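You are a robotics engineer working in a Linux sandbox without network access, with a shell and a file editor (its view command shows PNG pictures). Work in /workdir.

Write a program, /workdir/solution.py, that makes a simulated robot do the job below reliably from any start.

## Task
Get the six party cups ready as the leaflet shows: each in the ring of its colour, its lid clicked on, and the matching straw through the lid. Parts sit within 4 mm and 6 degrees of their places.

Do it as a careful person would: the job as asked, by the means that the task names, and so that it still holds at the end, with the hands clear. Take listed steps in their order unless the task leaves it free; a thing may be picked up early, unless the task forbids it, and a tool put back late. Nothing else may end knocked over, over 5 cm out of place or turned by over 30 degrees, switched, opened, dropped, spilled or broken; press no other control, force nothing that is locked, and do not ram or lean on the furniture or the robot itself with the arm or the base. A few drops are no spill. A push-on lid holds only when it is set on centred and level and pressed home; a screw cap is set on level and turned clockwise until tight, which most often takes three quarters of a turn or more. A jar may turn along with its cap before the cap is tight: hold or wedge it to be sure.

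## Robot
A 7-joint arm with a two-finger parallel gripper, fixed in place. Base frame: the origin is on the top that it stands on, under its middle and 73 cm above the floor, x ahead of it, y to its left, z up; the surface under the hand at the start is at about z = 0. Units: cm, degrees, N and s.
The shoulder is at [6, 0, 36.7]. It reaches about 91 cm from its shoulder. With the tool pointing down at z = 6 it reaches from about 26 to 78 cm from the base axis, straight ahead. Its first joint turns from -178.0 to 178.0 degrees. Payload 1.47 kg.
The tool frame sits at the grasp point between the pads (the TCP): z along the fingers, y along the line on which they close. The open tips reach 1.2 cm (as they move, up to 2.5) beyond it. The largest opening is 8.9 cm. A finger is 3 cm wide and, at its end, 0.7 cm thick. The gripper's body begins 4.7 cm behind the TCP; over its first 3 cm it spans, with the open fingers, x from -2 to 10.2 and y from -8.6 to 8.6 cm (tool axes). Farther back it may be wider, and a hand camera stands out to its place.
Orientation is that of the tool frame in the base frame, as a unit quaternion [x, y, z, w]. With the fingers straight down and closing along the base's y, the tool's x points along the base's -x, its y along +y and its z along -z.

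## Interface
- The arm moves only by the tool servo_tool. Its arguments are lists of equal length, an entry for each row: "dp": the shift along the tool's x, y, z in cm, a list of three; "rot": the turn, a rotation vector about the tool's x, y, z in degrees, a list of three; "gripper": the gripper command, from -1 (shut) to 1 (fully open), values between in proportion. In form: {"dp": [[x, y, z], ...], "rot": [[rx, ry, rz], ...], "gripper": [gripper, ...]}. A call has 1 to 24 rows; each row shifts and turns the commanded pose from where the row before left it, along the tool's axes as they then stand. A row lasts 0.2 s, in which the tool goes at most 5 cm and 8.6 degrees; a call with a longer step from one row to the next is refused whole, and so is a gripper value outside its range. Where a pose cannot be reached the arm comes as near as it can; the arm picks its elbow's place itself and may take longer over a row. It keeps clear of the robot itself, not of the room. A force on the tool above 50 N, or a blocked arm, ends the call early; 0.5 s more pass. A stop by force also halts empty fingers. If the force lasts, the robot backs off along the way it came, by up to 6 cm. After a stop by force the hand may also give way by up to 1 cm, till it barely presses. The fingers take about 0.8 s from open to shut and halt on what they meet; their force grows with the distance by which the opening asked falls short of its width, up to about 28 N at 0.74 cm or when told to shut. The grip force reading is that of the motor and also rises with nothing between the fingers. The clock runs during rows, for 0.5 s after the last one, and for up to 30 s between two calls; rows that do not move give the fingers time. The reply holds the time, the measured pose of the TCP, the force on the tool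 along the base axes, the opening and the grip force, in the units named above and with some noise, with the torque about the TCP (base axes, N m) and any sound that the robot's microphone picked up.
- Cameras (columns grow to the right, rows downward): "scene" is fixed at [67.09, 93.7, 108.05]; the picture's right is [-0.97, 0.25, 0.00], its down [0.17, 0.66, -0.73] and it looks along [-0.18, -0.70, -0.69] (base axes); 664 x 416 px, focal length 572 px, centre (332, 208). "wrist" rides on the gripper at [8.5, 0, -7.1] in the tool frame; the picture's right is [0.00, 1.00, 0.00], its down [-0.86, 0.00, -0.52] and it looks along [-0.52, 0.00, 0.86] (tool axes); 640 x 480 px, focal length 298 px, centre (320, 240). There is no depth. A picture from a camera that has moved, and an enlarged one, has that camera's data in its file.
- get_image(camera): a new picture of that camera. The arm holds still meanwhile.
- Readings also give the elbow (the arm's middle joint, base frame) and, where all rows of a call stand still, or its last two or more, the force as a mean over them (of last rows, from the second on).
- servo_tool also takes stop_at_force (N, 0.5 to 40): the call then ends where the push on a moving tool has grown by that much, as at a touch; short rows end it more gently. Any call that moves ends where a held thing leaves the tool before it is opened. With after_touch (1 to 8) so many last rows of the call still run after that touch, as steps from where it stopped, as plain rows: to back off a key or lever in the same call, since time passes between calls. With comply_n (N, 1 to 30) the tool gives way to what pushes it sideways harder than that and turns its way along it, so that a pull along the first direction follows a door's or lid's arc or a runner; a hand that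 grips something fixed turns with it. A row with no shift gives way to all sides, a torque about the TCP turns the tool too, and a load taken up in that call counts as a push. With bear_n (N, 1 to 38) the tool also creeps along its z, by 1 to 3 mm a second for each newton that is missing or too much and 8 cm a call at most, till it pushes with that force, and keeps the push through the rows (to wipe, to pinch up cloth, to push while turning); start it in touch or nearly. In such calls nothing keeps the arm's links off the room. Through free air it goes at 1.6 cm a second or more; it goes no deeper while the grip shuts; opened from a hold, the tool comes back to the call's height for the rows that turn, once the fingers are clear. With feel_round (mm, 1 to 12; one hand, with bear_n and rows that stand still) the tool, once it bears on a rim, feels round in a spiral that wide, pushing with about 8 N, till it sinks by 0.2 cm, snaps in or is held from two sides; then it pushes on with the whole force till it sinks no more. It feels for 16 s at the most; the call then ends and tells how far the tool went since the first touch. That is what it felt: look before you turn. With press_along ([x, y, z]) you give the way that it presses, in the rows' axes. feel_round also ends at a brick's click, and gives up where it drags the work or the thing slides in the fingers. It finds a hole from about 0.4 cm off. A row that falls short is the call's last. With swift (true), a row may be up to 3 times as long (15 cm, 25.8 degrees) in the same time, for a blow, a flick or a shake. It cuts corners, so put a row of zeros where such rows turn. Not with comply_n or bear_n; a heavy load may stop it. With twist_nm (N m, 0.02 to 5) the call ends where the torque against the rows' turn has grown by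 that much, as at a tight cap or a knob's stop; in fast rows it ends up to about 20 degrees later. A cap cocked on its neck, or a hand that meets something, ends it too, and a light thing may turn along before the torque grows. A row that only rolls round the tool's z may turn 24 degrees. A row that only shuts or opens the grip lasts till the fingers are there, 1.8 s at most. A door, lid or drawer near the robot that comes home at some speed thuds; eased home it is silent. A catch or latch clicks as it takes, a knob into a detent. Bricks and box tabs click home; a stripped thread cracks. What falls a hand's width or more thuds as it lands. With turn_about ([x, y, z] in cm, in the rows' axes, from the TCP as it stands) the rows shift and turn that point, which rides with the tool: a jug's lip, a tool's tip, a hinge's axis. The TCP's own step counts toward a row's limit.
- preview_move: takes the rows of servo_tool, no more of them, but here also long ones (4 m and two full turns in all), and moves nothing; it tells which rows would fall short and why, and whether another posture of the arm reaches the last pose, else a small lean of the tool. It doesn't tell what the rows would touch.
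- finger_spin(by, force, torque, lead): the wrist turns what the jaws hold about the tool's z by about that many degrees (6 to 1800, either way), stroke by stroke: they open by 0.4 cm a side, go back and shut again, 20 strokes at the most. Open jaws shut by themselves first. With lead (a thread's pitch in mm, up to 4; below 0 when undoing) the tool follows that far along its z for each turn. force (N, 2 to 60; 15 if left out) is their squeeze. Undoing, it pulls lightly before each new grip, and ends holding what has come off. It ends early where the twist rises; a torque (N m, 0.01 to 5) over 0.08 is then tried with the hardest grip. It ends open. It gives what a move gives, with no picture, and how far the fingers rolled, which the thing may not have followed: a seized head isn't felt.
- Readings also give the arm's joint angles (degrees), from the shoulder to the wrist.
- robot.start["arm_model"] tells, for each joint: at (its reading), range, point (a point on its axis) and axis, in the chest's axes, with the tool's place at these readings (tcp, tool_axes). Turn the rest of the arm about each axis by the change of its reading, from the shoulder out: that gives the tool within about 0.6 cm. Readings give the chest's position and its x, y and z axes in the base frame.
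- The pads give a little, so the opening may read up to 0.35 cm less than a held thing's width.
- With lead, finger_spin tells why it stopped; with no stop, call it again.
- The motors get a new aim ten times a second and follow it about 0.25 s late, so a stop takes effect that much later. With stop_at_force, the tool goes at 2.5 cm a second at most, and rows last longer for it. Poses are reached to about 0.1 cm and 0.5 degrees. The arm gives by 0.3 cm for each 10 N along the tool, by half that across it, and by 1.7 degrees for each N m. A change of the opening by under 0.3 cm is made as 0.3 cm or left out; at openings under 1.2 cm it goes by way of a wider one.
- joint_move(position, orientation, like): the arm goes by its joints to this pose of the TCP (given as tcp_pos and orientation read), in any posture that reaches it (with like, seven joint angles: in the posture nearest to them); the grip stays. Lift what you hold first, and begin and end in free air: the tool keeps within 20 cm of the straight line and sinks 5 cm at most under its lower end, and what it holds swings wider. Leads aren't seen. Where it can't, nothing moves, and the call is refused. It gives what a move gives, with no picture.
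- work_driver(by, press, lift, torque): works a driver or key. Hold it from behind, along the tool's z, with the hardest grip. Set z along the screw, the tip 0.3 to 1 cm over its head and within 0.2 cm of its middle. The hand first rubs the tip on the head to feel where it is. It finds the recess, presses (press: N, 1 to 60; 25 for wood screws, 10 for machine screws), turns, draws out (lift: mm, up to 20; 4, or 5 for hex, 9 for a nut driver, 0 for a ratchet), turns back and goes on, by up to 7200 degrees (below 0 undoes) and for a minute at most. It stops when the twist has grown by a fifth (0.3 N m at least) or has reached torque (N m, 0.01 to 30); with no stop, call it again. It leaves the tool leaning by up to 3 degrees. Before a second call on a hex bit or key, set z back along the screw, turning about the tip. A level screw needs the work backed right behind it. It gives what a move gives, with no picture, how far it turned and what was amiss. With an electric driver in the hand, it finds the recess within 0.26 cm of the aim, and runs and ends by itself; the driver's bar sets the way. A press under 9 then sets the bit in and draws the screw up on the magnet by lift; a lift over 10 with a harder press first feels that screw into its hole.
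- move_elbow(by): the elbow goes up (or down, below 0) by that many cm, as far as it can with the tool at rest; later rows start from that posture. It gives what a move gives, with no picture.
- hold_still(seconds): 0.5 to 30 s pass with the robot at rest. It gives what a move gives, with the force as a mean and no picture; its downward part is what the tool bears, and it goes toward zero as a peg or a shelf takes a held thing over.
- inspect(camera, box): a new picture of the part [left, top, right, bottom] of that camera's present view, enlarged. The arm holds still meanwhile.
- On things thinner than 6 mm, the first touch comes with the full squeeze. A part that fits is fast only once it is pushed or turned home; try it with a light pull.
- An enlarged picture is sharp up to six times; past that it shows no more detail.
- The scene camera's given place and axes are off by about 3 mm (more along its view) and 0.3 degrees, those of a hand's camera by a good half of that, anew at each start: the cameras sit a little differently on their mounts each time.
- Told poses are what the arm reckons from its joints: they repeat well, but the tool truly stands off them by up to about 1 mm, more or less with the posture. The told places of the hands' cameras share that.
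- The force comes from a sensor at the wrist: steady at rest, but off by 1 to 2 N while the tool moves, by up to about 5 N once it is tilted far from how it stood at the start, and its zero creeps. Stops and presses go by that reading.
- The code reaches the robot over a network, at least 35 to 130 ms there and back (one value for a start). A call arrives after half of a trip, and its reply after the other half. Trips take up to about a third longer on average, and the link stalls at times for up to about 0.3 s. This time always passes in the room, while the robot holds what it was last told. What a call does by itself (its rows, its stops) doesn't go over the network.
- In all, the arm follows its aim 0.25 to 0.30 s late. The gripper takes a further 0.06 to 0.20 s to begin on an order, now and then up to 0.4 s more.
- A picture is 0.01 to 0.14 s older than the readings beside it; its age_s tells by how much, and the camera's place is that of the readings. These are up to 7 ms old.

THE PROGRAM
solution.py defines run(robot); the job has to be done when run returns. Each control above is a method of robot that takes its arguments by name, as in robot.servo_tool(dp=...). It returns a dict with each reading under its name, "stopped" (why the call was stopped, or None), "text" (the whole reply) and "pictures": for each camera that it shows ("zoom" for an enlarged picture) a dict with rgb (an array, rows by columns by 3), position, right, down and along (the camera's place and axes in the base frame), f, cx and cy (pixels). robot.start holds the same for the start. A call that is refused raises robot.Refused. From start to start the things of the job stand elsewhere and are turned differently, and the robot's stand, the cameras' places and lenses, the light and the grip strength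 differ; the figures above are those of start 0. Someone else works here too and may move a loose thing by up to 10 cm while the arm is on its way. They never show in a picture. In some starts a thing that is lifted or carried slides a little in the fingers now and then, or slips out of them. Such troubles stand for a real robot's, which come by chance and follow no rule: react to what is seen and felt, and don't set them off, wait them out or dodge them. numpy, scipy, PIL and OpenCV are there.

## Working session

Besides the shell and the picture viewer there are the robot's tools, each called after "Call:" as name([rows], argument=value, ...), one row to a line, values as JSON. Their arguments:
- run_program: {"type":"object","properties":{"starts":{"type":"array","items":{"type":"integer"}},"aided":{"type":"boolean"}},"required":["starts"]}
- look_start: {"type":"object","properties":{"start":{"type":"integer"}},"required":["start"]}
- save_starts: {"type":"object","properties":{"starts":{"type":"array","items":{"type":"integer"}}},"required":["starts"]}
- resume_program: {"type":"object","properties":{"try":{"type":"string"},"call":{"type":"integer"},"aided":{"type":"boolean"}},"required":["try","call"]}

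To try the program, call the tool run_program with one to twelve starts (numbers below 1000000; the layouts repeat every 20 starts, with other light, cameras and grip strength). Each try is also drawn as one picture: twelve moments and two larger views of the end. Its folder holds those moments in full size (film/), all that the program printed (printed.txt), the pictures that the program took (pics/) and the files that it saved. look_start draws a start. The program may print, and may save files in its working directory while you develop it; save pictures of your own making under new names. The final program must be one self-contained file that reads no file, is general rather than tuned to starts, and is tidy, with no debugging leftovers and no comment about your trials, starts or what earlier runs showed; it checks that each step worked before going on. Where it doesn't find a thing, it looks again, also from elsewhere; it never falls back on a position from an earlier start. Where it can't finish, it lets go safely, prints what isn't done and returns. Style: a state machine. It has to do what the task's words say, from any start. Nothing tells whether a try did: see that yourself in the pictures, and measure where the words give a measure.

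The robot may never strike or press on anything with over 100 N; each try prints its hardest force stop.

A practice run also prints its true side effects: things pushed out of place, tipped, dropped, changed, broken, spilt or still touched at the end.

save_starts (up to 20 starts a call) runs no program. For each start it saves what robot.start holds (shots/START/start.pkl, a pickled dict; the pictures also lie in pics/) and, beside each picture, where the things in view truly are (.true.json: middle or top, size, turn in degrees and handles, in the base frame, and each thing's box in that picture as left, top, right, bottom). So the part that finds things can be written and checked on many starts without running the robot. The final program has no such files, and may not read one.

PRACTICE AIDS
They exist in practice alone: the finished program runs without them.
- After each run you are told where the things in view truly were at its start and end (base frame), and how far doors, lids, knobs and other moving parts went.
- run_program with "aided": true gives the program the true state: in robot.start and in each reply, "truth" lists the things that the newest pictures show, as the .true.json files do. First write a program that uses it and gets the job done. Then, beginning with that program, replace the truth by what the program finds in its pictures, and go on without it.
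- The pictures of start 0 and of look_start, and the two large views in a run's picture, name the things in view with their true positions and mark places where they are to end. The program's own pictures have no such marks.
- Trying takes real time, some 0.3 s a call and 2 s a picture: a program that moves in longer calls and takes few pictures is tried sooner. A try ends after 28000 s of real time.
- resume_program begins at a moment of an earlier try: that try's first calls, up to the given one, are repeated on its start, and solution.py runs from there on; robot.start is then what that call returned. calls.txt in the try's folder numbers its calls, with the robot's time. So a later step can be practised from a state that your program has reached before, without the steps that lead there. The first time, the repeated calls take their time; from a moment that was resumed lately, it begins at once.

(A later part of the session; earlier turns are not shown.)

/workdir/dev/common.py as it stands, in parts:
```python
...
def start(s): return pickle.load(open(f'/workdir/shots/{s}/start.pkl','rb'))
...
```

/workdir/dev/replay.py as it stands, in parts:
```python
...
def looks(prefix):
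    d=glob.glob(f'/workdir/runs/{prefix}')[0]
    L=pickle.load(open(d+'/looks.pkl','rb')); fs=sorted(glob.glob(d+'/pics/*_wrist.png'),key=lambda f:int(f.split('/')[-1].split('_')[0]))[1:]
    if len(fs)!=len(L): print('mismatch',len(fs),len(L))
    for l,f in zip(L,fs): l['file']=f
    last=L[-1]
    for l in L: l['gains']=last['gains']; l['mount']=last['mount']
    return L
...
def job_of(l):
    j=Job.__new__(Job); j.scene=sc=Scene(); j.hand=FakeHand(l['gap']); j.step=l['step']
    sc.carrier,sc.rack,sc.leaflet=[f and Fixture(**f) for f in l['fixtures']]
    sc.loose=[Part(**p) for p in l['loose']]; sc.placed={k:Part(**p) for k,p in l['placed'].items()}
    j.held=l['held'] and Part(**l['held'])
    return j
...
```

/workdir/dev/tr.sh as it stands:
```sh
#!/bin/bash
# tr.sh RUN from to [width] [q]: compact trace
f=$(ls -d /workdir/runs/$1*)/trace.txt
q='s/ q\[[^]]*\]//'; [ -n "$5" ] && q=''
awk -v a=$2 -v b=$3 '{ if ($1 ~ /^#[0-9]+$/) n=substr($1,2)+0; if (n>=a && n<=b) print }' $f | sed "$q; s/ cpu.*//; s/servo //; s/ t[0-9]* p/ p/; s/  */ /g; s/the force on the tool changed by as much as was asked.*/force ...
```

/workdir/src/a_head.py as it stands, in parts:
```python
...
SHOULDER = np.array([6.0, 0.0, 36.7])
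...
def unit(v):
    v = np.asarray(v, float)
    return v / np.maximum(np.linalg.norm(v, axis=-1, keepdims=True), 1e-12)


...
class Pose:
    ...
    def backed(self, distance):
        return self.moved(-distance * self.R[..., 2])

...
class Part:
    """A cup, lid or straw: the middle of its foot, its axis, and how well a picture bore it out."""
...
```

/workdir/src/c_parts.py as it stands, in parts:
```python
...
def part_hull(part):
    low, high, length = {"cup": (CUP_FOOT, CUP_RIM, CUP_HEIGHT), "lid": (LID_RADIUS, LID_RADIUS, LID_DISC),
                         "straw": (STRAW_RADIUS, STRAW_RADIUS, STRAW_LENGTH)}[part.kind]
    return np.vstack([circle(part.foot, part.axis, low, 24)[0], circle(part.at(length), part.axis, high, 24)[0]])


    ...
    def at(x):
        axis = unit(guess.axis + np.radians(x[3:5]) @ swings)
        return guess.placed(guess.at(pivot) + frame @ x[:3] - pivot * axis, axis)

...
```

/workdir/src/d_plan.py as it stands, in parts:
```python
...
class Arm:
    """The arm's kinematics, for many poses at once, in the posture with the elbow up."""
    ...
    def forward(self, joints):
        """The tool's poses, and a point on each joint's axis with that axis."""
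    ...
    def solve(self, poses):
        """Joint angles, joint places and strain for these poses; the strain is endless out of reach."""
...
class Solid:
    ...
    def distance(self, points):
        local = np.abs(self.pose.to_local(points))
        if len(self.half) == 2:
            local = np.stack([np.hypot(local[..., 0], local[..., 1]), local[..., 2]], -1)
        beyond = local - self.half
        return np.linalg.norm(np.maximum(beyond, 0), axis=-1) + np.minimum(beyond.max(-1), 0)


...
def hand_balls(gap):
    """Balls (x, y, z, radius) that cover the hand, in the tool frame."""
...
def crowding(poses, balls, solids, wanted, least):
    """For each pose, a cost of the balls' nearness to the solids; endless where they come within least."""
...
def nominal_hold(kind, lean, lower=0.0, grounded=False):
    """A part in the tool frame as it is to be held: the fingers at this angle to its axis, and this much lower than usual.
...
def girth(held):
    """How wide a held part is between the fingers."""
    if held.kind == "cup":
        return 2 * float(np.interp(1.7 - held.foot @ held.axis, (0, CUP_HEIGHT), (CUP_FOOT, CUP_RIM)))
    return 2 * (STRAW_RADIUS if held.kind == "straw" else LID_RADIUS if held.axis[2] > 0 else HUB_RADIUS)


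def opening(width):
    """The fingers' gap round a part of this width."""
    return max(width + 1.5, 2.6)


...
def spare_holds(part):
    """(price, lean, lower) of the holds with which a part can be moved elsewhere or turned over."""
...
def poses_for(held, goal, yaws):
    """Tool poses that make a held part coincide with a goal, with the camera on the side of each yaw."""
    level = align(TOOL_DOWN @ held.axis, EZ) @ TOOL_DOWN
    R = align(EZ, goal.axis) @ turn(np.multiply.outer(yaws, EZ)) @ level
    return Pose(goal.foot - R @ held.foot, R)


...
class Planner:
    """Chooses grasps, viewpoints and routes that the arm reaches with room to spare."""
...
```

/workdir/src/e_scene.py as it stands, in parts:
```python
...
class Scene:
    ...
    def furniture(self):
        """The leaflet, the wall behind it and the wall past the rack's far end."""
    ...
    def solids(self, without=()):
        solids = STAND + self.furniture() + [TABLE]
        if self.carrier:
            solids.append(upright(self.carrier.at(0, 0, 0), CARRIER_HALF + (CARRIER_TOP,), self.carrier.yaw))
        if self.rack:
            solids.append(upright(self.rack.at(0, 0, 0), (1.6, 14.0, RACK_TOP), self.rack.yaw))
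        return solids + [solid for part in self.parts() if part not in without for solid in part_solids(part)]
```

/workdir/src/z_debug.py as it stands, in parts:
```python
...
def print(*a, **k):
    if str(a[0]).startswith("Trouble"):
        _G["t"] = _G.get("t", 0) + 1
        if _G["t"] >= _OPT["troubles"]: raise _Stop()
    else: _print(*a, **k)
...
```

Call:
run_program(starts=[264,265,266,267,268,269,270,271,272,273,274,275])

```text
start 264: the program ran to its end; ended at 980 s after 625 calls; force stops 0; side effects: none; picture: runs/039_start264/film.png
truly, at the start (base frame, cm): cup carrier middle [27.5, 2.5, 2.9], turned -94.0 degrees; party cup middle [16.1, 45.7, 4.7], turned 156.0 degrees; party straw middle [38.1, -24.8, 8.1], turned -89.0 degrees; party cup middle [31.2, 45.1, 4.9], turned -157.0 degrees; party straw middle [38.2, -38.0, 8.1], turned -89.0 degrees; party cup middle [15.9, 34.3, 4.6], turned -11.0 degrees; party straw middle [38.0, -16.0, 8.1], turned -89.0 degrees; party cup middle [16.1, 25.7, 4.7], turned -103.0 degrees; party straw middle [38.2, -33.6, 8.1], turned -89.0 degrees; party cup middle [42.2, 43.0, 4.9], turned 7.0 degrees; party straw middle [38.0, -20.4, 8.1], turned -89.0 degrees; party cup middle [29.0, 33.7, 4.9], turned -149.0 degrees; party straw middle [38.1, -29.2, 8.1], turned -89.0 degrees; cup lid middle [16.0, -17.8, 1.7], turned -89.0 degrees; cup lid middle [16.1, -27.2, 1.7], turned -89.0 degrees; cup lid middle [16.2, -36.6, 1.7], turned -89.0 degrees
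truly, at the end (base frame, cm): cup carrier middle [27.5, 2.5, 2.9], turned -94.0 degrees; party cup middle [32.1, 10.5, 6.5], turned 133.0 degrees; party straw middle [32.0, 10.5, 10.1], turned 8.0 degrees; party cup middle [31.6, 2.3, 6.5], turned -168.0 degrees; party straw middle [31.5, 2.4, 10.1], turned -24.0 degrees; party cup middle [31.3, -5.9, 6.5], turned -99.0 degrees; party straw middle [31.2, -5.9, 10.1], turned -43.0 degrees; party cup middle [23.9, 11.1, 6.5], turned -128.0 degrees; party straw middle [23.8, 11.0, 10.1], turned -13.0 degrees; party cup middle [23.3, 2.9, 6.5], turned -35.0 degrees; party straw middle [23.2, 2.9, 10.1], turned -51.0 degrees; party cup middle [22.8, -5.3, 6.5], turned 123.0 degrees; party straw middle [22.9, -5.3, 10.1], turned -18.0 degrees; cup lid middle [31.6, 2.3, 11.1], turned -31.0 degrees; cup lid middle [22.8, -5.3, 11.1], turned -39.0 degrees; cup lid middle [23.3, 2.9, 11.1], turned 6.0 degrees
All six cups are ready.

start 265: the program ran to its end; ended at 1170 s after 735 calls; force stops 0; side effects: none; picture: runs/039_start265/film.png
truly, at the start (base frame, cm): cup carrier middle [35.4, -9.9, 2.9], turned -135.0 degrees; party cup middle [67.4, -0.9, 4.6], turned -102.0 degrees; party straw middle [23.8, -38.4, 8.1], turned -135.0 degrees; party cup middle [53.6, 0.2, 4.9], turned 21.0 degrees; party straw middle [14.5, -47.7, 8.1], turned -135.0 degrees; party cup middle [45.7, 23.6, 4.6], turned 135.0 degrees; party straw middle [30.0, -32.2, 8.1], turned -135.0 degrees; party cup middle [60.5, 10.1, 4.9], turned 125.0 degrees; party straw middle [17.6, -44.6, 8.1], turned -135.0 degrees; party cup middle [71.8, 9.4, 4.9], turned 27.0 degrees; party straw middle [26.9, -35.3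, 8.1], turned -135.0 degrees; party cup middle [49.1, 12.9, 4.9], turned -140.0 degrees; party straw middle [20.7, -41.5, 8.1], turned -135.0 degrees; cup lid middle [13.4, -17.8, 1.7], turned -135.0 degrees; cup lid middle [6.7, -24.4, 1.7], turned -135.0 degrees; cup lid middle [0.1, -31.0, 1.7], turned -135.0 degrees
truly, at the end (base frame, cm): cup carrier middle [35.4, -9.9, 2.9], turned -135.0 degrees; party cup middle [44.0, -7.3, 6.5], turned -179.0 degrees; party straw middle [43.9, -7.2, 10.1], turned -146.0 degrees; party cup middle [38.2, -13.0, 6.5], turned 26.0 degrees; party straw middle [38.2, -12.9, 10.1], turned -46.0 degrees; party cup middle [32.4, -18.7, 6.5], turned 67.0 degrees; party straw middle [32.4, -18.7, 10.1], turned -51.0 degrees; party cup middle [38.2, -1.2, 6.5], turned 122.0 degrees; party straw middle [38.2, -1.1, 10.1], turned -62.0 degrees; party cup middle [32.4, -6.9, 6.5], turned 113.0 degrees; party straw middle [32.3, -6.9, 10.1], turned -90.0 degrees; party cup middle [26.5, -12.8, 6.5], turned 170.0 degrees; party straw middle [26.4, -12.7, 10.1], turned -52.0 degrees; cup lid middle [38.2, -13.0, 11.1], turned -83.0 degrees; cup lid middle [26.5, -12.8, 11.1], turned -76.0 degrees; cup lid middle [32.4, -6.9, 11.1], turned -49.0 degrees
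All six cups are ready.

start 266: the program ran to its end; ended at 958 s after 598 calls; force stops 0; side effects: none; picture: runs/039_start266/film.png
truly, at the start (base frame, cm): cup carrier middle [50.6, -2.6, 2.9], turned -129.0 degrees; party cup middle [76.4, 8.1, 4.6], turned -22.0 degrees; party straw middle [33.2, -28.1, 8.1], turned -139.0 degrees; party cup middle [73.9, 34.7, 4.9], turned -156.0 degrees; party straw middle [23.3, -36.9, 8.1], turned -139.0 degrees; party cup middle [51.1, 25.3, 4.9], turned -40.0 degrees; party straw middle [39.8, -22.3, 8.1], turned -139.0 degrees; party cup middle [58.3, 32.9, 4.9], turned -120.0 degrees; party straw middle [26.6, -34.0, 8.1], turned -139.0 degrees; party cup middle [82.0, 26.6, 4.9], turned -113.0 degrees; party straw middle [36.5, -25.2, 8.1], turned -139.0 degrees; party cup middle [58.2, 19.4, 4.9], turned -168.0 degrees; party straw middle [29.9, -31.1, 8.1], turned -139.0 degrees; cup lid middle [24.0, -6.9, 1.7], turned -139.0 degrees; cup lid middle [17.0, -13.1, 1.7], turned -139.0 degrees; cup lid middle [9.9, -19.3, 1.7], turned -139.0 degrees
truly, at the end (base frame, cm): cup carrier middle [50.6, -2.6, 2.9], turned -129.0 degrees; party cup middle [58.8, 1.1, 6.5], turned 71.0 degrees; party straw middle [58.7, 1.1, 10.1], turned -169.0 degrees; party cup middle [53.8, -5.2, 6.5], turned 61.0 degrees; party straw middle [53.8, -5.3, 10.1], turned -36.0 degrees; party cup middle [48.7, -11.6, 6.5], turned -73.0 degrees; party straw middle [48.7, -11.7, 10.1], turned -165.0 degrees; party cup middle [52.4, 6.4, 6.5], turned -147.0 degrees; party straw middle [52.4, 6.4, 10.1], turned -74.0 degrees; party cup middle [47.3, 0.0, 6.5], turned 148.0 degrees; party straw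 middle [47.2, 0.0, 10.1], turned -101.0 degrees; party cup middle [42.2, -6.4, 6.5], turned 163.0 degrees; party straw middle [42.1, -6.4, 10.1], turned -33.0 degrees; cup lid middle [53.8, -5.2, 11.1], turned -118.0 degrees; cup lid middle [42.2, -6.4, 11.1], turned -116.0 degrees; cup lid middle [52.4, 6.4, 11.1], turned -66.0 degrees
All six cups are ready.

start 267: the program ran to its end; ended at 1029 s after 637 calls; force stops 0; side effects: none; picture: runs/039_start267/film.png
truly, at the start (base frame, cm): cup carrier middle [42.2, 1.2, 2.9], turned -29.0 degrees; party cup middle [48.8, 26.7, 4.6], turned -145.0 degrees; party straw middle [34.1, -26.8, 8.1], turned -135.0 degrees; party cup middle [82.1, 26.2, 4.9], turned -120.0 degrees; party straw middle [24.7, -36.1, 8.1], turned -135.0 degrees; party cup middle [68.5, 17.7, 4.9], turned 47.0 degrees; party straw middle [40.3, -20.6, 8.1], turned -135.0 degrees; party cup middle [71.6, 35.6, 4.9], turned -18.0 degrees; party straw middle [27.8, -33.0, 8.1], turned -135.0 degrees; party cup middle [59.0, 34.4, 4.9], turned -4.0 degrees; party straw middle [37.2, -23.7, 8.1], turned -135.0 degrees; party cup middle [55.9, 16.7, 4.9], turned -99.0 degrees; party straw middle [30.9, -29.9, 8.1], turned -135.0 degrees; cup lid middle [23.7, -6.1, 1.7], turned -135.0 degrees; cup lid middle [17.0, -12.7, 1.7], turned -135.0 degrees; cup lid middle [10.3, -19.4, 1.7], turned -135.0 degrees
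truly, at the end (base frame, cm): cup carrier middle [42.3, 1.2, 2.9], turned -29.0 degrees; party cup middle [37.1, 8.8, 6.5], turned -177.0 degrees; party straw middle [37.2, 8.9, 10.1], turned -164.0 degrees; party cup middle [44.3, 5.0, 6.5], turned 161.0 degrees; party straw middle [44.4, 5.0, 10.1], turned -22.0 degrees; party cup middle [51.4, 0.9, 6.5], turned 32.0 degrees; party straw middle [51.4, 0.9, 10.1], turned -148.0 degrees; party cup middle [32.9, 1.6, 6.5], turned 62.0 degrees; party straw middle [33.0, 1.6, 10.1], turned -71.0 degrees; party cup middle [40.1, -2.5, 6.5], turned -29.0 degrees; party straw middle [40.0, -2.5, 10.1], turned -145.0 degrees; party cup middle [47.4, -6.3, 6.5], turned -98.0 degrees; party straw middle [47.4, -6.4, 10.1], turned -35.0 degrees; cup lid middle [44.3, 5.0, 11.1], turned -80.0 degrees; cup lid middle [37.1, 8.8, 11.1], turned -88.0 degrees; cup lid middle [40.1, -2.5, 11.1], turned -59.0 degrees
All six cups are ready.

start 268: the program ran to its end; ended at 946 s after 584 calls; force stops 0; side effects: none; picture: runs/039_start268/film.png
truly, at the start (base frame, cm): cup carrier middle [52.0, 1.9, 2.9], turned -147.0 degrees; party cup middle [70.5, 25.8, 4.9], turned -68.0 degrees; party straw middle [38.0, -24.3, 8.1], turned -135.0 degrees; party cup middle [73.3, 39.3, 4.9], turned -51.0 degrees; party straw middle [28.6, -33.6, 8.1], turned -135.0 degrees; party cup middle [68.4, 15.4, 4.9], turned -135.0 degrees; party straw middle [44.2, -18.0, 8.1], turned -135.0 degrees; party cup middle [84.9, 16.4, 4.6], turned -1.0 degrees; party straw middle [31.7, -30.5, 8.1], turned -135.0 degrees; party cup middle [80.5, 31.5, 4.9], turned 10.0 degrees; party straw middle [41.1, -21.1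, 8.1], turned -135.0 degrees; party cup middle [61.6, 39.2, 4.7], turned 157.0 degrees; party straw middle [34.9, -27.4, 8.1], turned -135.0 degrees; cup lid middle [27.5, -3.6, 1.7], turned -135.0 degrees; cup lid middle [20.9, -10.3, 1.7], turned -135.0 degrees; cup lid middle [14.2, -16.9, 1.7], turned -135.0 degrees
truly, at the end (base frame, cm): cup carrier middle [52.0, 1.9, 2.9], turned -147.0 degrees; party cup middle [61.2, 2.8, 6.5], turned -82.0 degrees; party straw middle [61.1, 2.8, 10.1], turned -149.0 degrees; party cup middle [54.1, -1.6, 6.5], turned 169.0 degrees; party straw middle [54.2, -1.6, 10.1], turned -32.0 degrees; party cup middle [47.4, -6.2, 6.5], turned -140.0 degrees; party straw middle [47.5, -6.2, 10.1], turned -161.0 degrees; party cup middle [56.4, 9.8, 6.5], turned -126.0 degrees; party straw middle [56.4, 9.7, 10.1], turned -74.0 degrees; party cup middle [49.7, 5.3, 6.5], turned -99.0 degrees; party straw middle [49.7, 5.3, 10.1], turned -97.0 degrees; party cup middle [42.8, 0.9, 6.5], turned -171.0 degrees; party straw middle [42.8, 0.8, 10.1], turned -154.0 degrees; cup lid middle [54.1, -1.6, 11.1], turned -116.0 degrees; cup lid middle [42.8, 0.9, 11.1], turned -101.0 degrees; cup lid middle [49.7, 5.3, 11.1], turned -68.0 degrees
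All six cups are ready.

start 269: the program ran to its end; ended at 1110 s after 671 calls; force stops 0; side effects: none; picture: runs/039_start269/film.png
truly, at the start (base frame, cm): cup carrier middle [37.5, -4.6, 2.9], turned -138.0 degrees; party cup middle [71.8, 3.5, 4.6], turned -179.0 degrees; party straw middle [27.4, -34.9, 8.1], turned -135.0 degrees; party cup middle [65.1, 22.9, 4.9], turned -71.0 degrees; party straw middle [18.0, -44.2, 8.1], turned -135.0 degrees; party cup middle [57.4, 7.9, 4.9], turned -40.0 degrees; party straw middle [33.6, -28.6, 8.1], turned -135.0 degrees; party cup middle [46.4, 20.8, 4.9], turned 84.0 degrees; party straw middle [21.1, -41.1, 8.1], turned -135.0 degrees; party cup middle [74.3, 18.2, 4.9], turned 1.0 degrees; party straw middle [30.5, -31.8, 8.1], turned -135.0 degrees; party cup middle [53.1, 31.6, 4.6], turned 150.0 degrees; party straw middle [24.2, -38.0, 8.1], turned -135.0 degrees; cup lid middle [16.9, -14.2, 1.7], turned -135.0 degrees; cup lid middle [10.2, -20.9, 1.7], turned -135.0 degrees; cup lid middle [3.6, -27.5, 1.7], turned -135.0 degrees
truly, at the end (base frame, cm): cup carrier middle [37.6, -4.6, 2.9], turned -138.0 degrees; party cup middle [46.5, -2.4, 6.5], turned 69.0 degrees; party straw middle [46.5, -2.4, 10.1], turned -17.0 degrees; party cup middle [40.3, -7.6, 6.5], turned -80.0 degrees; party straw middle [40.4, -7.7, 10.1], turned -22.0 degrees; party cup middle [34.2, -13.2, 6.5], turned -73.0 degrees; party straw middle [34.3, -13.3, 10.1], turned -180.0 degrees; party cup middle [40.9, 4.2, 6.5], turned 59.0 degrees; party straw middle [40.9, 4.2, 10.1], turned -15.0 degrees; party cup middle [34.7, -1.4, 6.5], turned 136.0 degrees; party straw middle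 [34.6, -1.4, 10.1], turned -93.0 degrees; party cup middle [28.7, -6.9, 6.5], turned 94.0 degrees; party straw middle [28.6, -6.9, 10.1], turned -45.0 degrees; cup lid middle [40.3, -7.6, 11.1], turned -101.0 degrees; cup lid middle [28.7, -6.9, 11.1], turned -89.0 degrees; cup lid middle [34.7, -1.4, 11.1], turned -49.0 degrees
All six cups are ready.

start 270: the program ran to its end; ended at 972 s after 583 calls; force stops 0; side effects: none; picture: runs/039_start270/film.png
truly, at the start (base frame, cm): cup carrier middle [38.9, -6.4, 2.9], turned -135.0 degrees; party cup middle [60.5, -1.4, 4.9], turned -98.0 degrees; party straw middle [26.7, -33.2, 8.1], turned -135.0 degrees; party cup middle [49.5, 10.9, 4.9], turned -40.0 degrees; party straw middle [17.4, -42.5, 8.1], turned -135.0 degrees; party cup middle [40.3, 18.9, 4.6], turned 45.0 degrees; party straw middle [33.0, -27.0, 8.1], turned -135.0 degrees; party cup middle [48.9, 24.4, 4.9], turned -34.0 degrees; party straw middle [20.5, -39.4, 8.1], turned -135.0 degrees; party cup middle [71.1, 5.3, 4.9], turned -15.0 degrees; party straw middle [29.9, -30.1, 8.1], turned -135.0 degrees; party cup middle [65.6, 25.8, 4.9], turned 0.0 degrees; party straw middle [23.6, -36.3, 8.1], turned -135.0 degrees; cup lid middle [16.3, -12.6, 1.7], turned -135.0 degrees; cup lid middle [9.7, -19.2, 1.7], turned -135.0 degrees; cup lid middle [3.0, -25.8, 1.7], turned -135.0 degrees
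truly, at the end (base frame, cm): cup carrier middle [38.9, -6.4, 2.9], turned -135.0 degrees; party cup middle [47.7, -3.6, 6.5], turned -77.0 degrees; party straw middle [47.7, -3.6, 10.1], turned -28.0 degrees; party cup middle [41.9, -9.3, 6.5], turned -39.0 degrees; party straw middle [41.8, -9.3, 10.1], turned -24.0 degrees; party cup middle [36.1, -15.1, 6.5], turned -23.0 degrees; party straw middle [36.2, -15.2, 10.1], turned -33.0 degrees; party cup middle [41.9, 2.4, 6.5], turned -61.0 degrees; party straw middle [41.8, 2.4, 10.1], turned -61.0 degrees; party cup middle [35.9, -3.4, 6.5], turned 52.0 degrees; party straw middle [35.8, -3.4, 10.1], turned -91.0 degrees; party cup middle [30.2, -9.3, 6.5], turned -117.0 degrees; party straw middle [30.1, -9.2, 10.1], turned -36.0 degrees; cup lid middle [41.9, -9.3, 11.1], turned -123.0 degrees; cup lid middle [30.2, -9.3, 11.1], turned -86.0 degrees; cup lid middle [35.9, -3.4, 11.1], turned -55.0 degrees
All six cups are ready.

start 271: the program ran to its end; ended at 981 s after 613 calls; force stops 0; side effects: none; picture: runs/039_start271/film.png
truly, at the start (base frame, cm): cup carrier middle [43.6, 2.0, 2.9], turned -135.0 degrees; party cup middle [73.8, 16.1, 4.9], turned -66.0 degrees; party straw middle [34.4, -27.8, 8.1], turned -135.0 degrees; party cup middle [69.5, 6.9, 4.9], turned 49.0 degrees; party straw middle [25.1, -37.1, 8.1], turned -135.0 degrees; party cup middle [62.7, 11.7, 4.9], turned -73.0 degrees; party straw middle [40.7, -21.6, 8.1], turned -135.0 degrees; party cup middle [50.6, 24.2, 4.9], turned -129.0 degrees; party straw middle [28.2, -34.0, 8.1], turned -135.0 degrees; party cup middle [65.7, 40.1, 4.9], turned 53.0 degrees; party straw middle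 [37.5, -24.7, 8.1], turned -135.0 degrees; party cup middle [61.5, 30.7, 4.9], turned 89.0 degrees; party straw middle [31.3, -30.9, 8.1], turned -135.0 degrees; cup lid middle [24.0, -7.1, 1.7], turned -135.0 degrees; cup lid middle [17.3, -13.8, 1.7], turned -135.0 degrees; cup lid middle [10.7, -20.4, 1.7], turned -135.0 degrees
truly, at the end (base frame, cm): cup carrier middle [43.6, 2.0, 2.9], turned -135.0 degrees; party cup middle [52.2, 4.8, 6.5], turned -5.0 degrees; party straw middle [52.2, 4.8, 10.1], turned -174.0 degrees; party cup middle [46.5, -0.8, 6.5], turned 59.0 degrees; party straw middle [46.5, -0.8, 10.1], turned -9.0 degrees; party cup middle [40.8, -6.6, 6.5], turned -85.0 degrees; party straw middle [40.7, -6.6, 10.1], turned -155.0 degrees; party cup middle [46.4, 10.8, 6.5], turned -157.0 degrees; party straw middle [46.4, 10.8, 10.1], turned -60.0 degrees; party cup middle [40.6, 5.0, 6.5], turned -74.0 degrees; party straw middle [40.4, 5.0, 10.1], turned -86.0 degrees; party cup middle [34.8, -0.7, 6.5], turned 105.0 degrees; party straw middle [34.8, -0.7, 10.1], turned -26.0 degrees; cup lid middle [46.5, -0.8, 11.1], turned -70.0 degrees; cup lid middle [34.8, -0.7, 11.1], turned -89.0 degrees; cup lid middle [40.6, 5.0, 11.1], turned -60.0 degrees
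All six cups are ready.

start 272: the program ran to its end; ended at 958 s after 603 calls; force stops 0; side effects: none; picture: runs/039_start272/film.png
truly, at the start (base frame, cm): cup carrier middle [44.3, 1.6, 2.9], turned -139.0 degrees; party cup middle [52.5, 29.4, 4.9], turned -42.0 degrees; party straw middle [34.4, -27.8, 8.1], turned -135.0 degrees; party cup middle [73.2, 12.6, 4.9], turned -129.0 degrees; party straw middle [25.1, -37.1, 8.1], turned -135.0 degrees; party cup middle [63.4, 26.6, 4.9], turned -5.0 degrees; party straw middle [40.7, -21.6, 8.1], turned -135.0 degrees; party cup middle [59.2, 36.5, 4.9], turned -130.0 degrees; party straw middle [28.2, -34.0, 8.1], turned -135.0 degrees; party cup middle [55.8, 18.4, 4.9], turned 39.0 degrees; party straw middle [37.5, -24.7, 8.1], turned -135.0 degrees; party cup middle [82.7, 21.0, 4.9], turned -20.0 degrees; party straw middle [31.3, -30.9, 8.1], turned -135.0 degrees; cup lid middle [24.0, -7.2, 1.7], turned -135.0 degrees; cup lid middle [17.3, -13.8, 1.7], turned -135.0 degrees; cup lid middle [10.7, -20.4, 1.7], turned -135.0 degrees
truly, at the end (base frame, cm): cup carrier middle [44.3, 1.6, 2.9], turned -139.0 degrees; party cup middle [53.1, 3.9, 6.5], turned -70.0 degrees; party straw middle [53.2, 3.9, 10.1], turned -150.0 degrees; party cup middle [47.0, -1.7, 6.5], turned 114.0 degrees; party straw middle [47.0, -1.6, 10.1], turned -30.0 degrees; party cup middle [40.8, -7.0, 6.5], turned -42.0 degrees; party straw middle [40.8, -6.9, 10.1], turned -163.0 degrees; party cup middle [47.6, 10.2, 6.5], turned -167.0 degrees; party straw middle [47.5, 10.2, 10.1], turned -61.0 degrees; party cup middle [41.5, 4.8, 6.5], turned 18.0 degrees; party straw middle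 [41.5, 4.7, 10.1], turned -89.0 degrees; party cup middle [35.3, -0.6, 6.5], turned -118.0 degrees; party straw middle [35.2, -0.6, 10.1], turned -26.0 degrees; cup lid middle [47.0, -1.7, 11.1], turned -78.0 degrees; cup lid middle [35.3, -0.6, 11.1], turned -97.0 degrees; cup lid middle [41.5, 4.8, 11.1], turned -58.0 degrees
All six cups are ready.

start 273: the program ran to its end; ended at 1086 s after 671 calls; force stops 0; side effects: none; picture: runs/039_start273/film.png
truly, at the start (base frame, cm): cup carrier middle [33.1, 12.4, 2.9], turned -91.0 degrees; party cup middle [17.9, 51.7, 4.9], turned 62.0 degrees; party straw middle [39.8, -16.8, 8.1], turned -94.0 degrees; party cup middle [24.7, 43.2, 4.9], turned -8.0 degrees; party straw middle [38.8, -29.9, 8.1], turned -94.0 degrees; party cup middle [31.5, 34.2, 4.9], turned -162.0 degrees; party straw middle [40.5, -8.0, 8.1], turned -94.0 degrees; party cup middle [18.4, 32.2, 4.9], turned 58.0 degrees; party straw middle [39.1, -25.5, 8.1], turned -94.0 degrees; party cup middle [41.4, 56.1, 4.9], turned -117.0 degrees; party straw middle [40.1, -12.4, 8.1], turned -94.0 degrees; party cup middle [38.8, 43.2, 4.9], turned 16.0 degrees; party straw middle [39.5, -21.1, 8.1], turned -94.0 degrees; cup lid middle [18.4, -7.9, 1.7], turned -94.0 degrees; cup lid middle [17.7, -17.3, 1.7], turned -94.0 degrees; cup lid middle [17.0, -26.6, 1.7], turned -94.0 degrees
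truly, at the end (base frame, cm): cup carrier middle [33.1, 12.4, 2.9], turned -91.0 degrees; party cup middle [37.4, 20.4, 6.5], turned 50.0 degrees; party straw middle [37.3, 20.4, 10.1], turned 15.0 degrees; party cup middle [37.2, 12.5, 6.5], turned -45.0 degrees; party straw middle [37.3, 12.4, 10.1], turned -8.0 degrees; party cup middle [37.3, 4.1, 6.5], turned 155.0 degrees; party straw middle [37.2, 4.1, 10.1], turned 2.0 degrees; party cup middle [28.9, 20.6, 6.5], turned 35.0 degrees; party straw middle [28.9, 20.5, 10.1], turned -18.0 degrees; party cup middle [28.8, 12.3, 6.5], turned 155.0 degrees; party straw middle [28.8, 12.3, 10.1], turned -43.0 degrees; party cup middle [28.8, 4.1, 6.5], turned -24.0 degrees; party straw middle [28.8, 4.1, 10.1], turned -3.0 degrees; cup lid middle [37.2, 12.5, 11.1], turned -44.0 degrees; cup lid middle [28.8, 4.1, 11.1], turned -20.0 degrees; cup lid middle [28.8, 12.3, 11.1], turned 1.0 degrees
All six cups are ready.

start 274: the program ran to its end; ended at 1113 s after 732 calls; force stops 0; side effects: none; picture: runs/039_start274/film.png
truly, at the start (base frame, cm): cup carrier middle [42.7, 4.4, 2.9], turned 165.0 degrees; party cup middle [80.6, 13.2, 4.6], turned -154.0 degrees; party straw middle [32.7, -26.9, 8.1], turned -138.0 degrees; party cup middle [79.3, 27.9, 4.9], turned -43.0 degrees; party straw middle [22.9, -35.7, 8.1], turned -138.0 degrees; party cup middle [66.0, 27.5, 4.9], turned 62.0 degrees; party straw middle [39.3, -21.0, 8.1], turned -138.0 degrees; party cup middle [61.3, 17.2, 4.9], turned -76.0 degrees; party straw middle [26.1, -32.8, 8.1], turned -138.0 degrees; party cup middle [86.4, 22.3, 4.9], turned 166.0 degrees; party straw middle [36.0, -24.0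, 8.1], turned -138.0 degrees; party cup middle [61.1, 37.6, 4.9], turned -92.0 degrees; party straw middle [29.4, -29.9, 8.1], turned -138.0 degrees; cup lid middle [23.4, -5.7, 1.7], turned -138.0 degrees; cup lid middle [16.4, -12.0, 1.7], turned -138.0 degrees; cup lid middle [9.4, -18.3, 1.7], turned -138.0 degrees
truly, at the end (base frame, cm): cup carrier middle [42.7, 4.4, 2.9], turned 165.0 degrees; party cup middle [91.4, -0.7, 2.5], turned -69.0 degrees; party straw middle [32.7, -26.9, 8.1], turned -138.0 degrees; party cup middle [41.6, 0.3, 6.5], turned 131.0 degrees; party straw middle [41.6, 0.2, 10.1], turned -19.0 degrees; party cup middle [33.7, 2.3, 6.5], turned -42.0 degrees; party straw middle [33.6, 2.4, 10.1], turned -145.0 degrees; party cup middle [51.8, 6.4, 6.5], turned -91.0 degrees; party straw middle [51.7, 6.4, 10.1], turned -87.0 degrees; party cup middle [87.0, 24.8, 4.6], turned 139.0 degrees; party straw middle [36.0, -24.0, 8.1], turned -138.0 degrees; party cup middle [36.0, 10.6, 6.5], turned -1.0 degrees; party straw middle [35.9, 10.6, 10.1], turned 1.0 degrees; cup lid middle [33.7, 2.3, 11.1], turned -72.0 degrees; cup lid middle [36.0, 10.6, 11.1], turned -104.0 degrees; cup lid middle [9.4, -18.3, 1.7], turned -138.0 degrees
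Not done: red cup, blue cup, red lid, blue lid, red straw, blue straw.

start 275: the program ran to its end; ended at 951 s after 618 calls; force stops 0; side effects: none; picture: runs/039_start275/film.png
truly, at the start (base frame, cm): cup carrier middle [32.7, -6.2, 2.9], turned -139.0 degrees; party cup middle [56.8, -2.2, 4.9], turned 43.0 degrees; party straw middle [23.2, -37.7, 8.1], turned -136.0 degrees; party cup middle [51.5, 17.5, 4.9], turned -66.0 degrees; party straw middle [13.7, -46.8, 8.1], turned -136.0 degrees; party cup middle [72.5, 7.0, 4.9], turned 50.0 degrees; party straw middle [29.5, -31.5, 8.1], turned -136.0 degrees; party cup middle [69.7, 20.3, 4.7], turned 149.0 degrees; party straw middle [16.9, -43.8, 8.1], turned -136.0 degrees; party cup middle [62.2, 28.2, 4.6], turned -89.0 degrees; party straw middle [26.4, -34.6, 8.1], turned -136.0 degrees; party cup middle [38.4, 17.0, 4.6], turned 65.0 degrees; party straw middle [20.1, -40.7, 8.1], turned -136.0 degrees; cup lid middle [13.1, -16.8, 1.7], turned -136.0 degrees; cup lid middle [6.3, -23.4, 1.7], turned -136.0 degrees; cup lid middle [-0.4, -29.9, 1.7], turned -136.0 degrees
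truly, at the end (base frame, cm): cup carrier middle [32.7, -6.2, 2.9], turned -139.0 degrees; party cup middle [41.5, -3.9, 6.5], turned 52.0 degrees; party straw middle [41.4, -3.9, 10.1], turned -36.0 degrees; party cup middle [35.5, -9.4, 6.5], turned -77.0 degrees; party straw middle [35.6, -9.3, 10.1], turned -45.0 degrees; party cup middle [29.4, -14.8, 6.5], turned 102.0 degrees; party straw middle [29.4, -14.7, 10.1], turned -59.0 degrees; party cup middle [36.1, 2.4, 6.5], turned 41.0 degrees; party straw middle [36.1, 2.5, 10.1], turned -56.0 degrees; party cup middle [29.8, -3.0, 6.5], turned 7.0 degrees; party straw middle [29.7, -3.0, 10.1], turned -83.0 degrees; party cup middle [23.8, -8.5, 6.5], turned 7.0 degrees; party straw middle [23.8, -8.5, 10.1], turned -32.0 degrees; cup lid middle [35.5, -9.4, 11.1], turned -89.0 degrees; cup lid middle [23.8, -8.5, 11.1], turned -73.0 degrees; cup lid middle [29.8, -3.0, 11.1], turned -40.0 degrees
All six cups are ready.
```

```bash
cd /workdir; python3 dev/sum.py 039 | grep -v "inspect green straw" | cut -c1-150
```

```text
039_start264 rel 18 catch 000000 snap 20 pinch 7:1.3 6:1.4 3:1.2 3:1.2 3:0.8 1:0.8 cpu 160 | All six cups are ready.
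039_start265 rel 18 catch 100010 snap 20 pinch 1:0.7 1:1.0 6:0.8 4:0.6 1:0.7 3:0.7 1:0.9 1:0.9 cpu 223 | All six cups are ready.
      #185 take yellow lid: the lid is not where it was
            found lid [ 22.38 -27.47   0.63] tilt 1.2 s0.92 [0.02 0.01 1.  ] 
      #496 carry red straw: the red straw has left the fingers
            found red straw [ 21.07 -35.61   0.84] tilt 89.5 s0.71 [0.33 0.94 0.01] 
      #555 put_down red straw
            found red straw [  3.2  -36.4    0.91] tilt 90.4 s1.00 [ 0.81  0.59 -0.01] 
      #600 inspect red straw
039_start266 rel 18 catch 000000 snap 18 pinch 7:0.6 4:0.8 5:1.0 8:1.4 3:0.8 1:0.8 cpu 151 | All six cups are ready.
039_start267 rel 18 catch 000000 snap 23 pinch 7:0.9 2:1.1 2:1.0 5:1.0 8:0.1 1:0.6 6:1.0 cpu 164 | All six cups are ready.
      #549 carry blue straw: the blue straw has left the fingers
            found blue straw [ 37.04 -23.91   0.38] tilt 0.5 s0.98 [0.01 0.   1.  ] 
039_start268 rel 18 catch 000000 snap 19 pinch 8:0.9 2:1.4 2:0.7 3:0.7 1:0.6 2:0.7 cpu 152 | All six cups are ready.
039_start269 rel 18 catch 000010 snap 20 pinch 1:1.1 8:0.1 4:1.0 2:0.7 1:0.8 1:0.8 3:0.9 cpu 173 | All six cups are ready.
      #451 carry orange straw: the orange straw has left the fingers
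            found orange straw [ 18.19 -44.12   0.61] tilt 0.2 s0.76 [-0. -0.  1.] 
      #638 thread_straw green straw: the straw missed the hole
039_start270 rel 18 catch 000000 snap 19 pinch 2:0.6 1:0.6 2:0.6 1:0.6 1:1.2 1:0.8 cpu 181 | All six cups are ready.
      #176 take yellow lid: the lid is not where it was
            found lid [ 26.62 -24.67   0.61] tilt 1.4 s0.94 [0.02 0.02 1.  ] 
            found lid [ 10.03 -32.92   0.68] tilt 1.1 s0.89 [0.   0.02 1.  ] 
039_start271 rel 18 catch 000000 snap 20 pinch 2:0.7 8:0.0 4:1.2 3:1.0 3:0.9 4:0.8 1:0.9 cpu 166 | All six cups are ready.
      #431 carry orange straw: the orange straw has left the fingers
            found orange straw [ 25.03 -36.91   0.6 ] tilt 0.6 s0.75 [ 0.01 -0.01  1.  ] 
039_start272 rel 18 catch 000000 snap 19 pinch 5:1.2 4:0.6 4:0.8 3:1.4 3:1.0 7:0.9 cpu 153 | All six cups are ready.
039_start273 rel 18 catch 000000 snap 20 pinch 7:0.8 4:0.9 3:0.9 2:0.7 1:0.6 4:0.7 cpu 215 | All six cups are ready.
      #63 approach orange cup: the orange cup is not where it was
      #98 search orange cup: the orange cup is not to be seen
            found orange cup [24.62 43.14  0.73] tilt 0.3 s0.57 [-0.01 -0.    1.  ] 
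039_start274 rel 12 catch 0000 snap 23 pinch 8:1.3 4:0.7 1:1.0 2:0.9 cpu 178 | Not done: red cup, blue cup, red lid, blue lid, red straw, blue straw.
      #102 carry red cup: the move was stopped: stopped in row 5: the held thing left the tool
      #104 recover red cup: the red cup has left the fingers
            found red cup [95.41  1.62  2.9 ] tilt 92.1 s0.64 [-0.86 -0.51 -0.04] 
      #116 make_room red cup: there is no room to grasp the red cup
            found red cup [87.63 -2.25  2.27] tilt 85.8 s0.59 [0.93 0.37 0.07] 
      #158 make_room red cup: there is no room to grasp the red cup
            found red cup [87.7  -2.32  2.16] tilt 85.6 s0.57 [0.92 0.38 0.08] 
      #202 make_room red cup: there is no room to grasp the red cup
            found red cup [87.65 -2.26  2.27] tilt 85.5 s0.60 [0.92 0.38 0.08] 
      #245 give_up red cup
      #273 make_room blue cup: there is no room to grasp the blue cup
            found blue cup [86.48 24.47  0.5 ] tilt 11.8 s0.61 [0.15 0.14 0.98] 
      #320 make_room blue cup: there is no room to grasp the blue cup
            found blue cup [86.53 24.4   0.53] tilt 11.9 s0.64 [0.14 0.15 0.98] 
039_start275 rel 18 catch 000000 snap 20 pinch 8:0.0 8:0.4 7:0.6 1:0.7 1:0.6 5:0.6 cpu 152 | All six cups are ready.
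```

```bash
cd /workdir; dev/tr.sh 039_start274 88 118 170 q; python3 - <<'EOF'
import glob,re,collections
rows=[]
for d in sorted(glob.glob('/workdir/runs/03[3459]_start*')):
    L=open(d+'/trace.txt').read().splitlines(); last=None
    for l in L:
        m=re.match(r'\s+grasp (.*) lean (-?\d+) at',l)
        if m: cand=(m.group(1).split()[-1],int(m.group(2)))
        if l.startswith('== take'): last=[d[-3:],cand[0],cand[1],0]; rows.append(last)
        if 'held thing left the tool' in l and 'trouble' in l and last: last[3]=1
for kind in ('cup','lid','straw'):
    for lo,hi in ((0,12),(12,27),(27,200)):
        R=[r for r in rows if r[1]==kind and lo<=abs(r[2])<hi]; print(kind,lo,hi,len(R),[(r[0],r[2]) for r in R if r[3]])
EOF
```

```text
 #88 n1 p[41.72 0.35 10.47] F[0.2 0.1 1.7] g7.28/0.0 q[ -4 24 4 126 -1 59 0] 
 #89 n5 p[41.66 0.3 17.94] F[0.1 0.6 1.5] g7.28/0.0 q[ -4 14 4 125 0 69 0] 
 check_placed orange cup [41.69 0.42 2.16] tilt 0.2 s0.60 True
== choose ('cup', 'orange')
== approach ('cup', 'red')
 #92 n13 p[78.61 12.02 15.38] F[ 0.3 -0.2 -1.5] g7.28/0.0 q[ 3 52 8 77 0 32 0] 
 locate red cup [80.02 13.98 0.17] tilt 11.2 s0.57 True
 grasp red cup lean 25 at 8.2 grounded False errand False cost 1.39
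== take ('cup', 'red')
 #94 n4 p[79.87 12.27 12.55] F[ 0.3 0.3 -0.5] g7.28/0.1 q[ 3 60 8 64 0 40 -1] 
 #95 n12 p[81.18 13.07 8.16] F[ 0.6 -0.1 -0.9] g7.28/0.2 q[ 4 69 8 56 0 39 -1] 
 locate red cup [79.99 14. 0.28] tilt 11.5 s0.77 True
 #97 n2 p[81.01 12.76 8.4 ] F[-0.1 0. -0.6] g7.28/0.1 q[ 2 67 10 60 1 36 -3] 
 #98 n2 p[80.98 12.78 8.3 ] F[ 0.2 0.2 -0.8] g7.28/0.1 q[ 2 67 10 60 1 36 -3] 
 #99 n1 p[80.99 12.77 8.32] F[ 0.2 0.1 -0.9] g5.52/5.5 q[ 2 67 10 60 1 36 -3] 
 #100 n6 p[81.63 12.13 15.76] F[ 0.4 0.3 -1.3] g5.52/5.2 q[ 2 61 10 59 2 43 -2] 
== carry ('cup', 'red')
 #102 n18 p[68.73 10.18 19.38] F[ 0.8 0.1 -0.9] g5.29/0.1 q[ -5 31 14 106 6 26 -5] stopped in row 5: the held thing left the tool; the commanded pose is now the measured 
!! trouble the move was stopped: stopped in row 5: the held thing left the tool; the commanded pose is now the measured one
== recover ('cup', 'red')
 #103 n4 p[68.69 10.19 22.41] F[ 0.2 0.1 -1. ] g5.29/0.0 q[ -5 28 14 105 6 30 -5] 
!! trouble the red cup has left the fingers
== recover ('cup', 'red')
 #105 n4 p[68.71 10.2 25.4 ] F[ 0.1 -0.2 -1.3] g5.29/0.0 q[ -5 25 14 104 6 34 -4] 
== choose ('cup', 'red')
== search ('cup', 'red')
 #107 n11 p[68.93 8.64 32.45] F[-0.1 0.6 -0.5] g5.29/0.0 q[ 2 25 6 88 3 57 36] 
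 #109 n11 p[69.12 6.35 29.46] F[ 0. 0.1 -0.1] g5.29/0.0 q[ 9 34 -4 75 3 71 84] 
 #112 n16 p[68.1 10.73 29.82] F[ 0.3 0.2 -0.4] g5.29/0.1 q[ 1 25 11 91 -6 54 4] 
 #115 n18 p[67.54 15.18 29.58] F[0.1 0.4 0.1] g5.29/0.2 q[ -2 37 24 73 -15 74 -78] 
 found red cup [95.41 1.62 2.9 ] tilt 92.1 s0.64 [-0.86 -0.51 -0.04] 
== choose ('cup', 'red')
== approach ('cup', 'red')
== make_room ('cup', 'red')
!! trouble there is no room to grasp the red cup
== recover ('cup', 'red')
 #117 n4 p[67.62 15.18 32.6 ] F[0.2 0.1 0.1] g5.29/0.1 q[ -2 37 24 69 -15 78 -78] 
== choose ('cup', 'red')
== search ('cup', 'red')
cup 0 12 188 [('205', -5), ('256', -5), ('263', -10)]
cup 12 27 38 [('274', 25)]
cup 27 200 25 [('205', -105), ('263', 35)]
lid 0 12 57 [('242', -10), ('252', -5)]
lid 12 27 210 [('205', -15), ('251', -15), ('259', -20), ('260', -15), ('260', -15)]
lid 27 200 17 [('237', 140)]
straw 0 12 212 []
straw 12 27 13 []
straw 27 200 2 []
```

View /workdir/runs/039_start274/film.png

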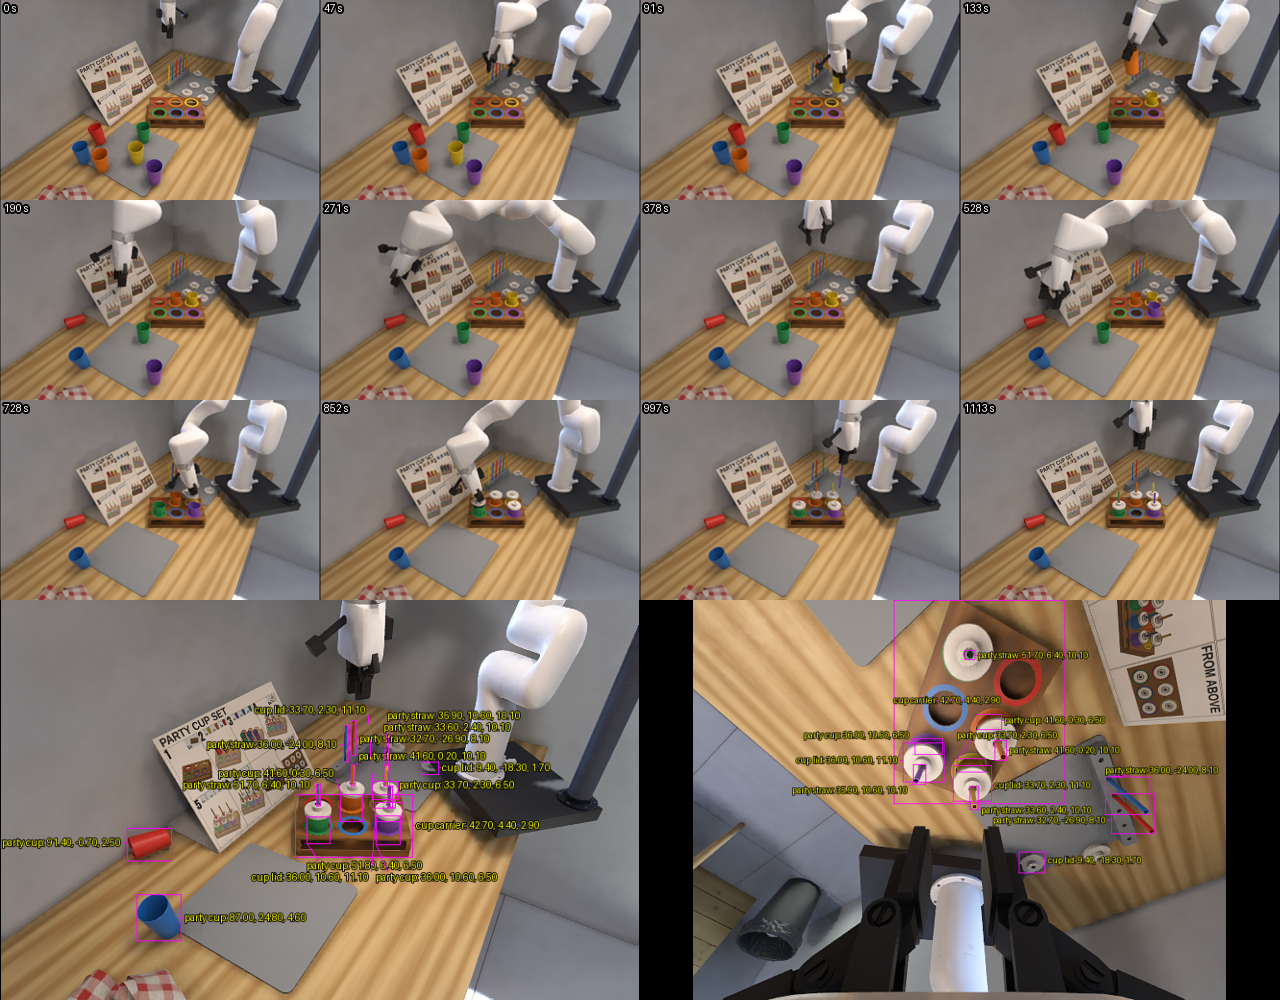

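```bash
cd /workdir/dev; cat > t63.py <<'EOF'
from replay import *
st=pickle.load(open('/workdir/runs/039_start274/start.pkl','rb')); arm=Arm(st); print(st['arm_model']['range'])
q=np.tile([0,60.,0,0,0,0,0],(13,1)); q[:,3]=np.arange(-10,51,5)
tool,pts,ax=arm.forward(q)
for a,p,P in zip(q[:,3],tool.p,pts): print(a,np.linalg.norm(P[4]-SHOULDER).round(2),np.linalg.norm(P[5]-SHOULDER).round(2),np.linalg.norm(p-P[5]).round(2),np.linalg.norm(p-SHOULDER).round(2))
L=looks('039_start274'); j=job_of(min(L,key=lambda l:abs(l['n']-116))); sc=j.scene; pl=Planner(arm,sc)
sc.loose=[p for p in sc.loose if p.name not in('red cup','blue cup')]
red=Part('cup','red',np.array([87.65,-2.26,2.27]),unit([0.92,0.38,0.075])); blue=Part('cup','blue',np.array([86.5,24.44,0.5]),unit([0.145,0.145,0.98]))
sc.loose+=[red,blue]
for p in (red,blue):
    print(p.name,[round(float(np.linalg.norm(p.at(h)-SHOULDER)),1) for h in (0.5,4.25,8)],[round(float(s.distance(part_hull(p)).min()),1) for s in sc.furniture()])
    best=[]
    for _,lean,lower in spare_holds(p):
        hold=nominal_hold('cup',lean,lower); poses=poses_for(hold,p,np.arange(0,360,7.5))
        wr=np.linalg.norm(poses.p-np.linalg.norm(tool.p[0]-pts[0,5])*poses.R[...,2]-SHOULDER,axis=1)
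        c=np.max([crowding(poses.backed(b),hand_balls(opening(girth(hold))),sc.solids(without=[p]),2.2,0.3) for b in (0,2.5,5,7.5)],0)
        k=np.argmin(np.where(np.isfinite(c),wr,999)); q,P,s=arm.solve(poses[k][None]); best.append((round(wr[k],1),lean,lower,round(c[k],1),q[0].round(),s[0]))
    for b in sorted(best,key=lambda b:b[0])[:4]: print('  ',b)
EOF
python3 t63.py
```

```text
[[-175.0, 175.0], [-116.0, 118.0], [-175.0, 175.0], [-3.0, 181.0], [-175.0, 175.0], [-95.0, 178.0], [-175.0, 175.0]]
-10.0 62.26 62.26 25.82 87.04
-5.0 62.99 62.99 25.82 88.0
0.0 63.61 63.61 25.82 88.82
5.0 64.11 64.11 25.82 89.49
10.0 64.48 64.48 25.82 90.01
15.0 64.74 64.74 25.82 90.38
20.0 64.87 64.87 25.82 90.6
25.0 64.88 64.88 25.82 90.67
30.0 64.77 64.77 25.82 90.59
35.0 64.53 64.53 25.82 90.35
40.0 64.17 64.17 25.82 89.96
45.0 63.69 63.69 25.82 89.42
50.0 63.09 63.09 25.82 88.74
red cup [89.0, 92.1, 95.2] [7.1, -4.3, 93.7]
   (np.float64(64.0), 150, 6.9, np.float64(inf), array([-12., 102.,  13.,  37., -37., -24., -13.]), np.float64(inf))
   (np.float64(64.5), 135, 6.9, np.float64(inf), array([ -8.,  92.,   6.,  44., -31.,  -9., -10.]), np.float64(inf))
   (np.float64(65.8), 150, 4.6, np.float64(inf), array([-10.,  99.,  15.,  41., -19., -22., -31.]), np.float64(inf))
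   (np.float64(66.5), 135, 4.6, np.float64(inf), array([ -1., 105.,   7.,  18.,   7.,   4., -44.]), np.float64(inf))
blue cup [91.5, 90.7, 90.2] [19.8, 18.7, 109.3]
   (np.float64(64.4), -75, 0, np.float64(0.4), array([ 23.,  98.,  -7.,  30.,  31., -13., 155.]), np.float64(inf))
   (np.float64(64.4), 75, 0, np.float64(0.0), array([ 23.,  98.,  -7.,  30.,  31., -13., -25.]), np.float64(inf))
   (np.float64(64.6), 75, 2.3, np.float64(0.0), array([ 22., 100.,  -7.,  31.,  22., -15., -17.]), np.float64(inf))
   (np.float64(65.0), 75, 4.6, np.float64(0.9), array([ 22., 102.,  -6.,  29.,  21., -16., -17.]), np.float64(inf))
```

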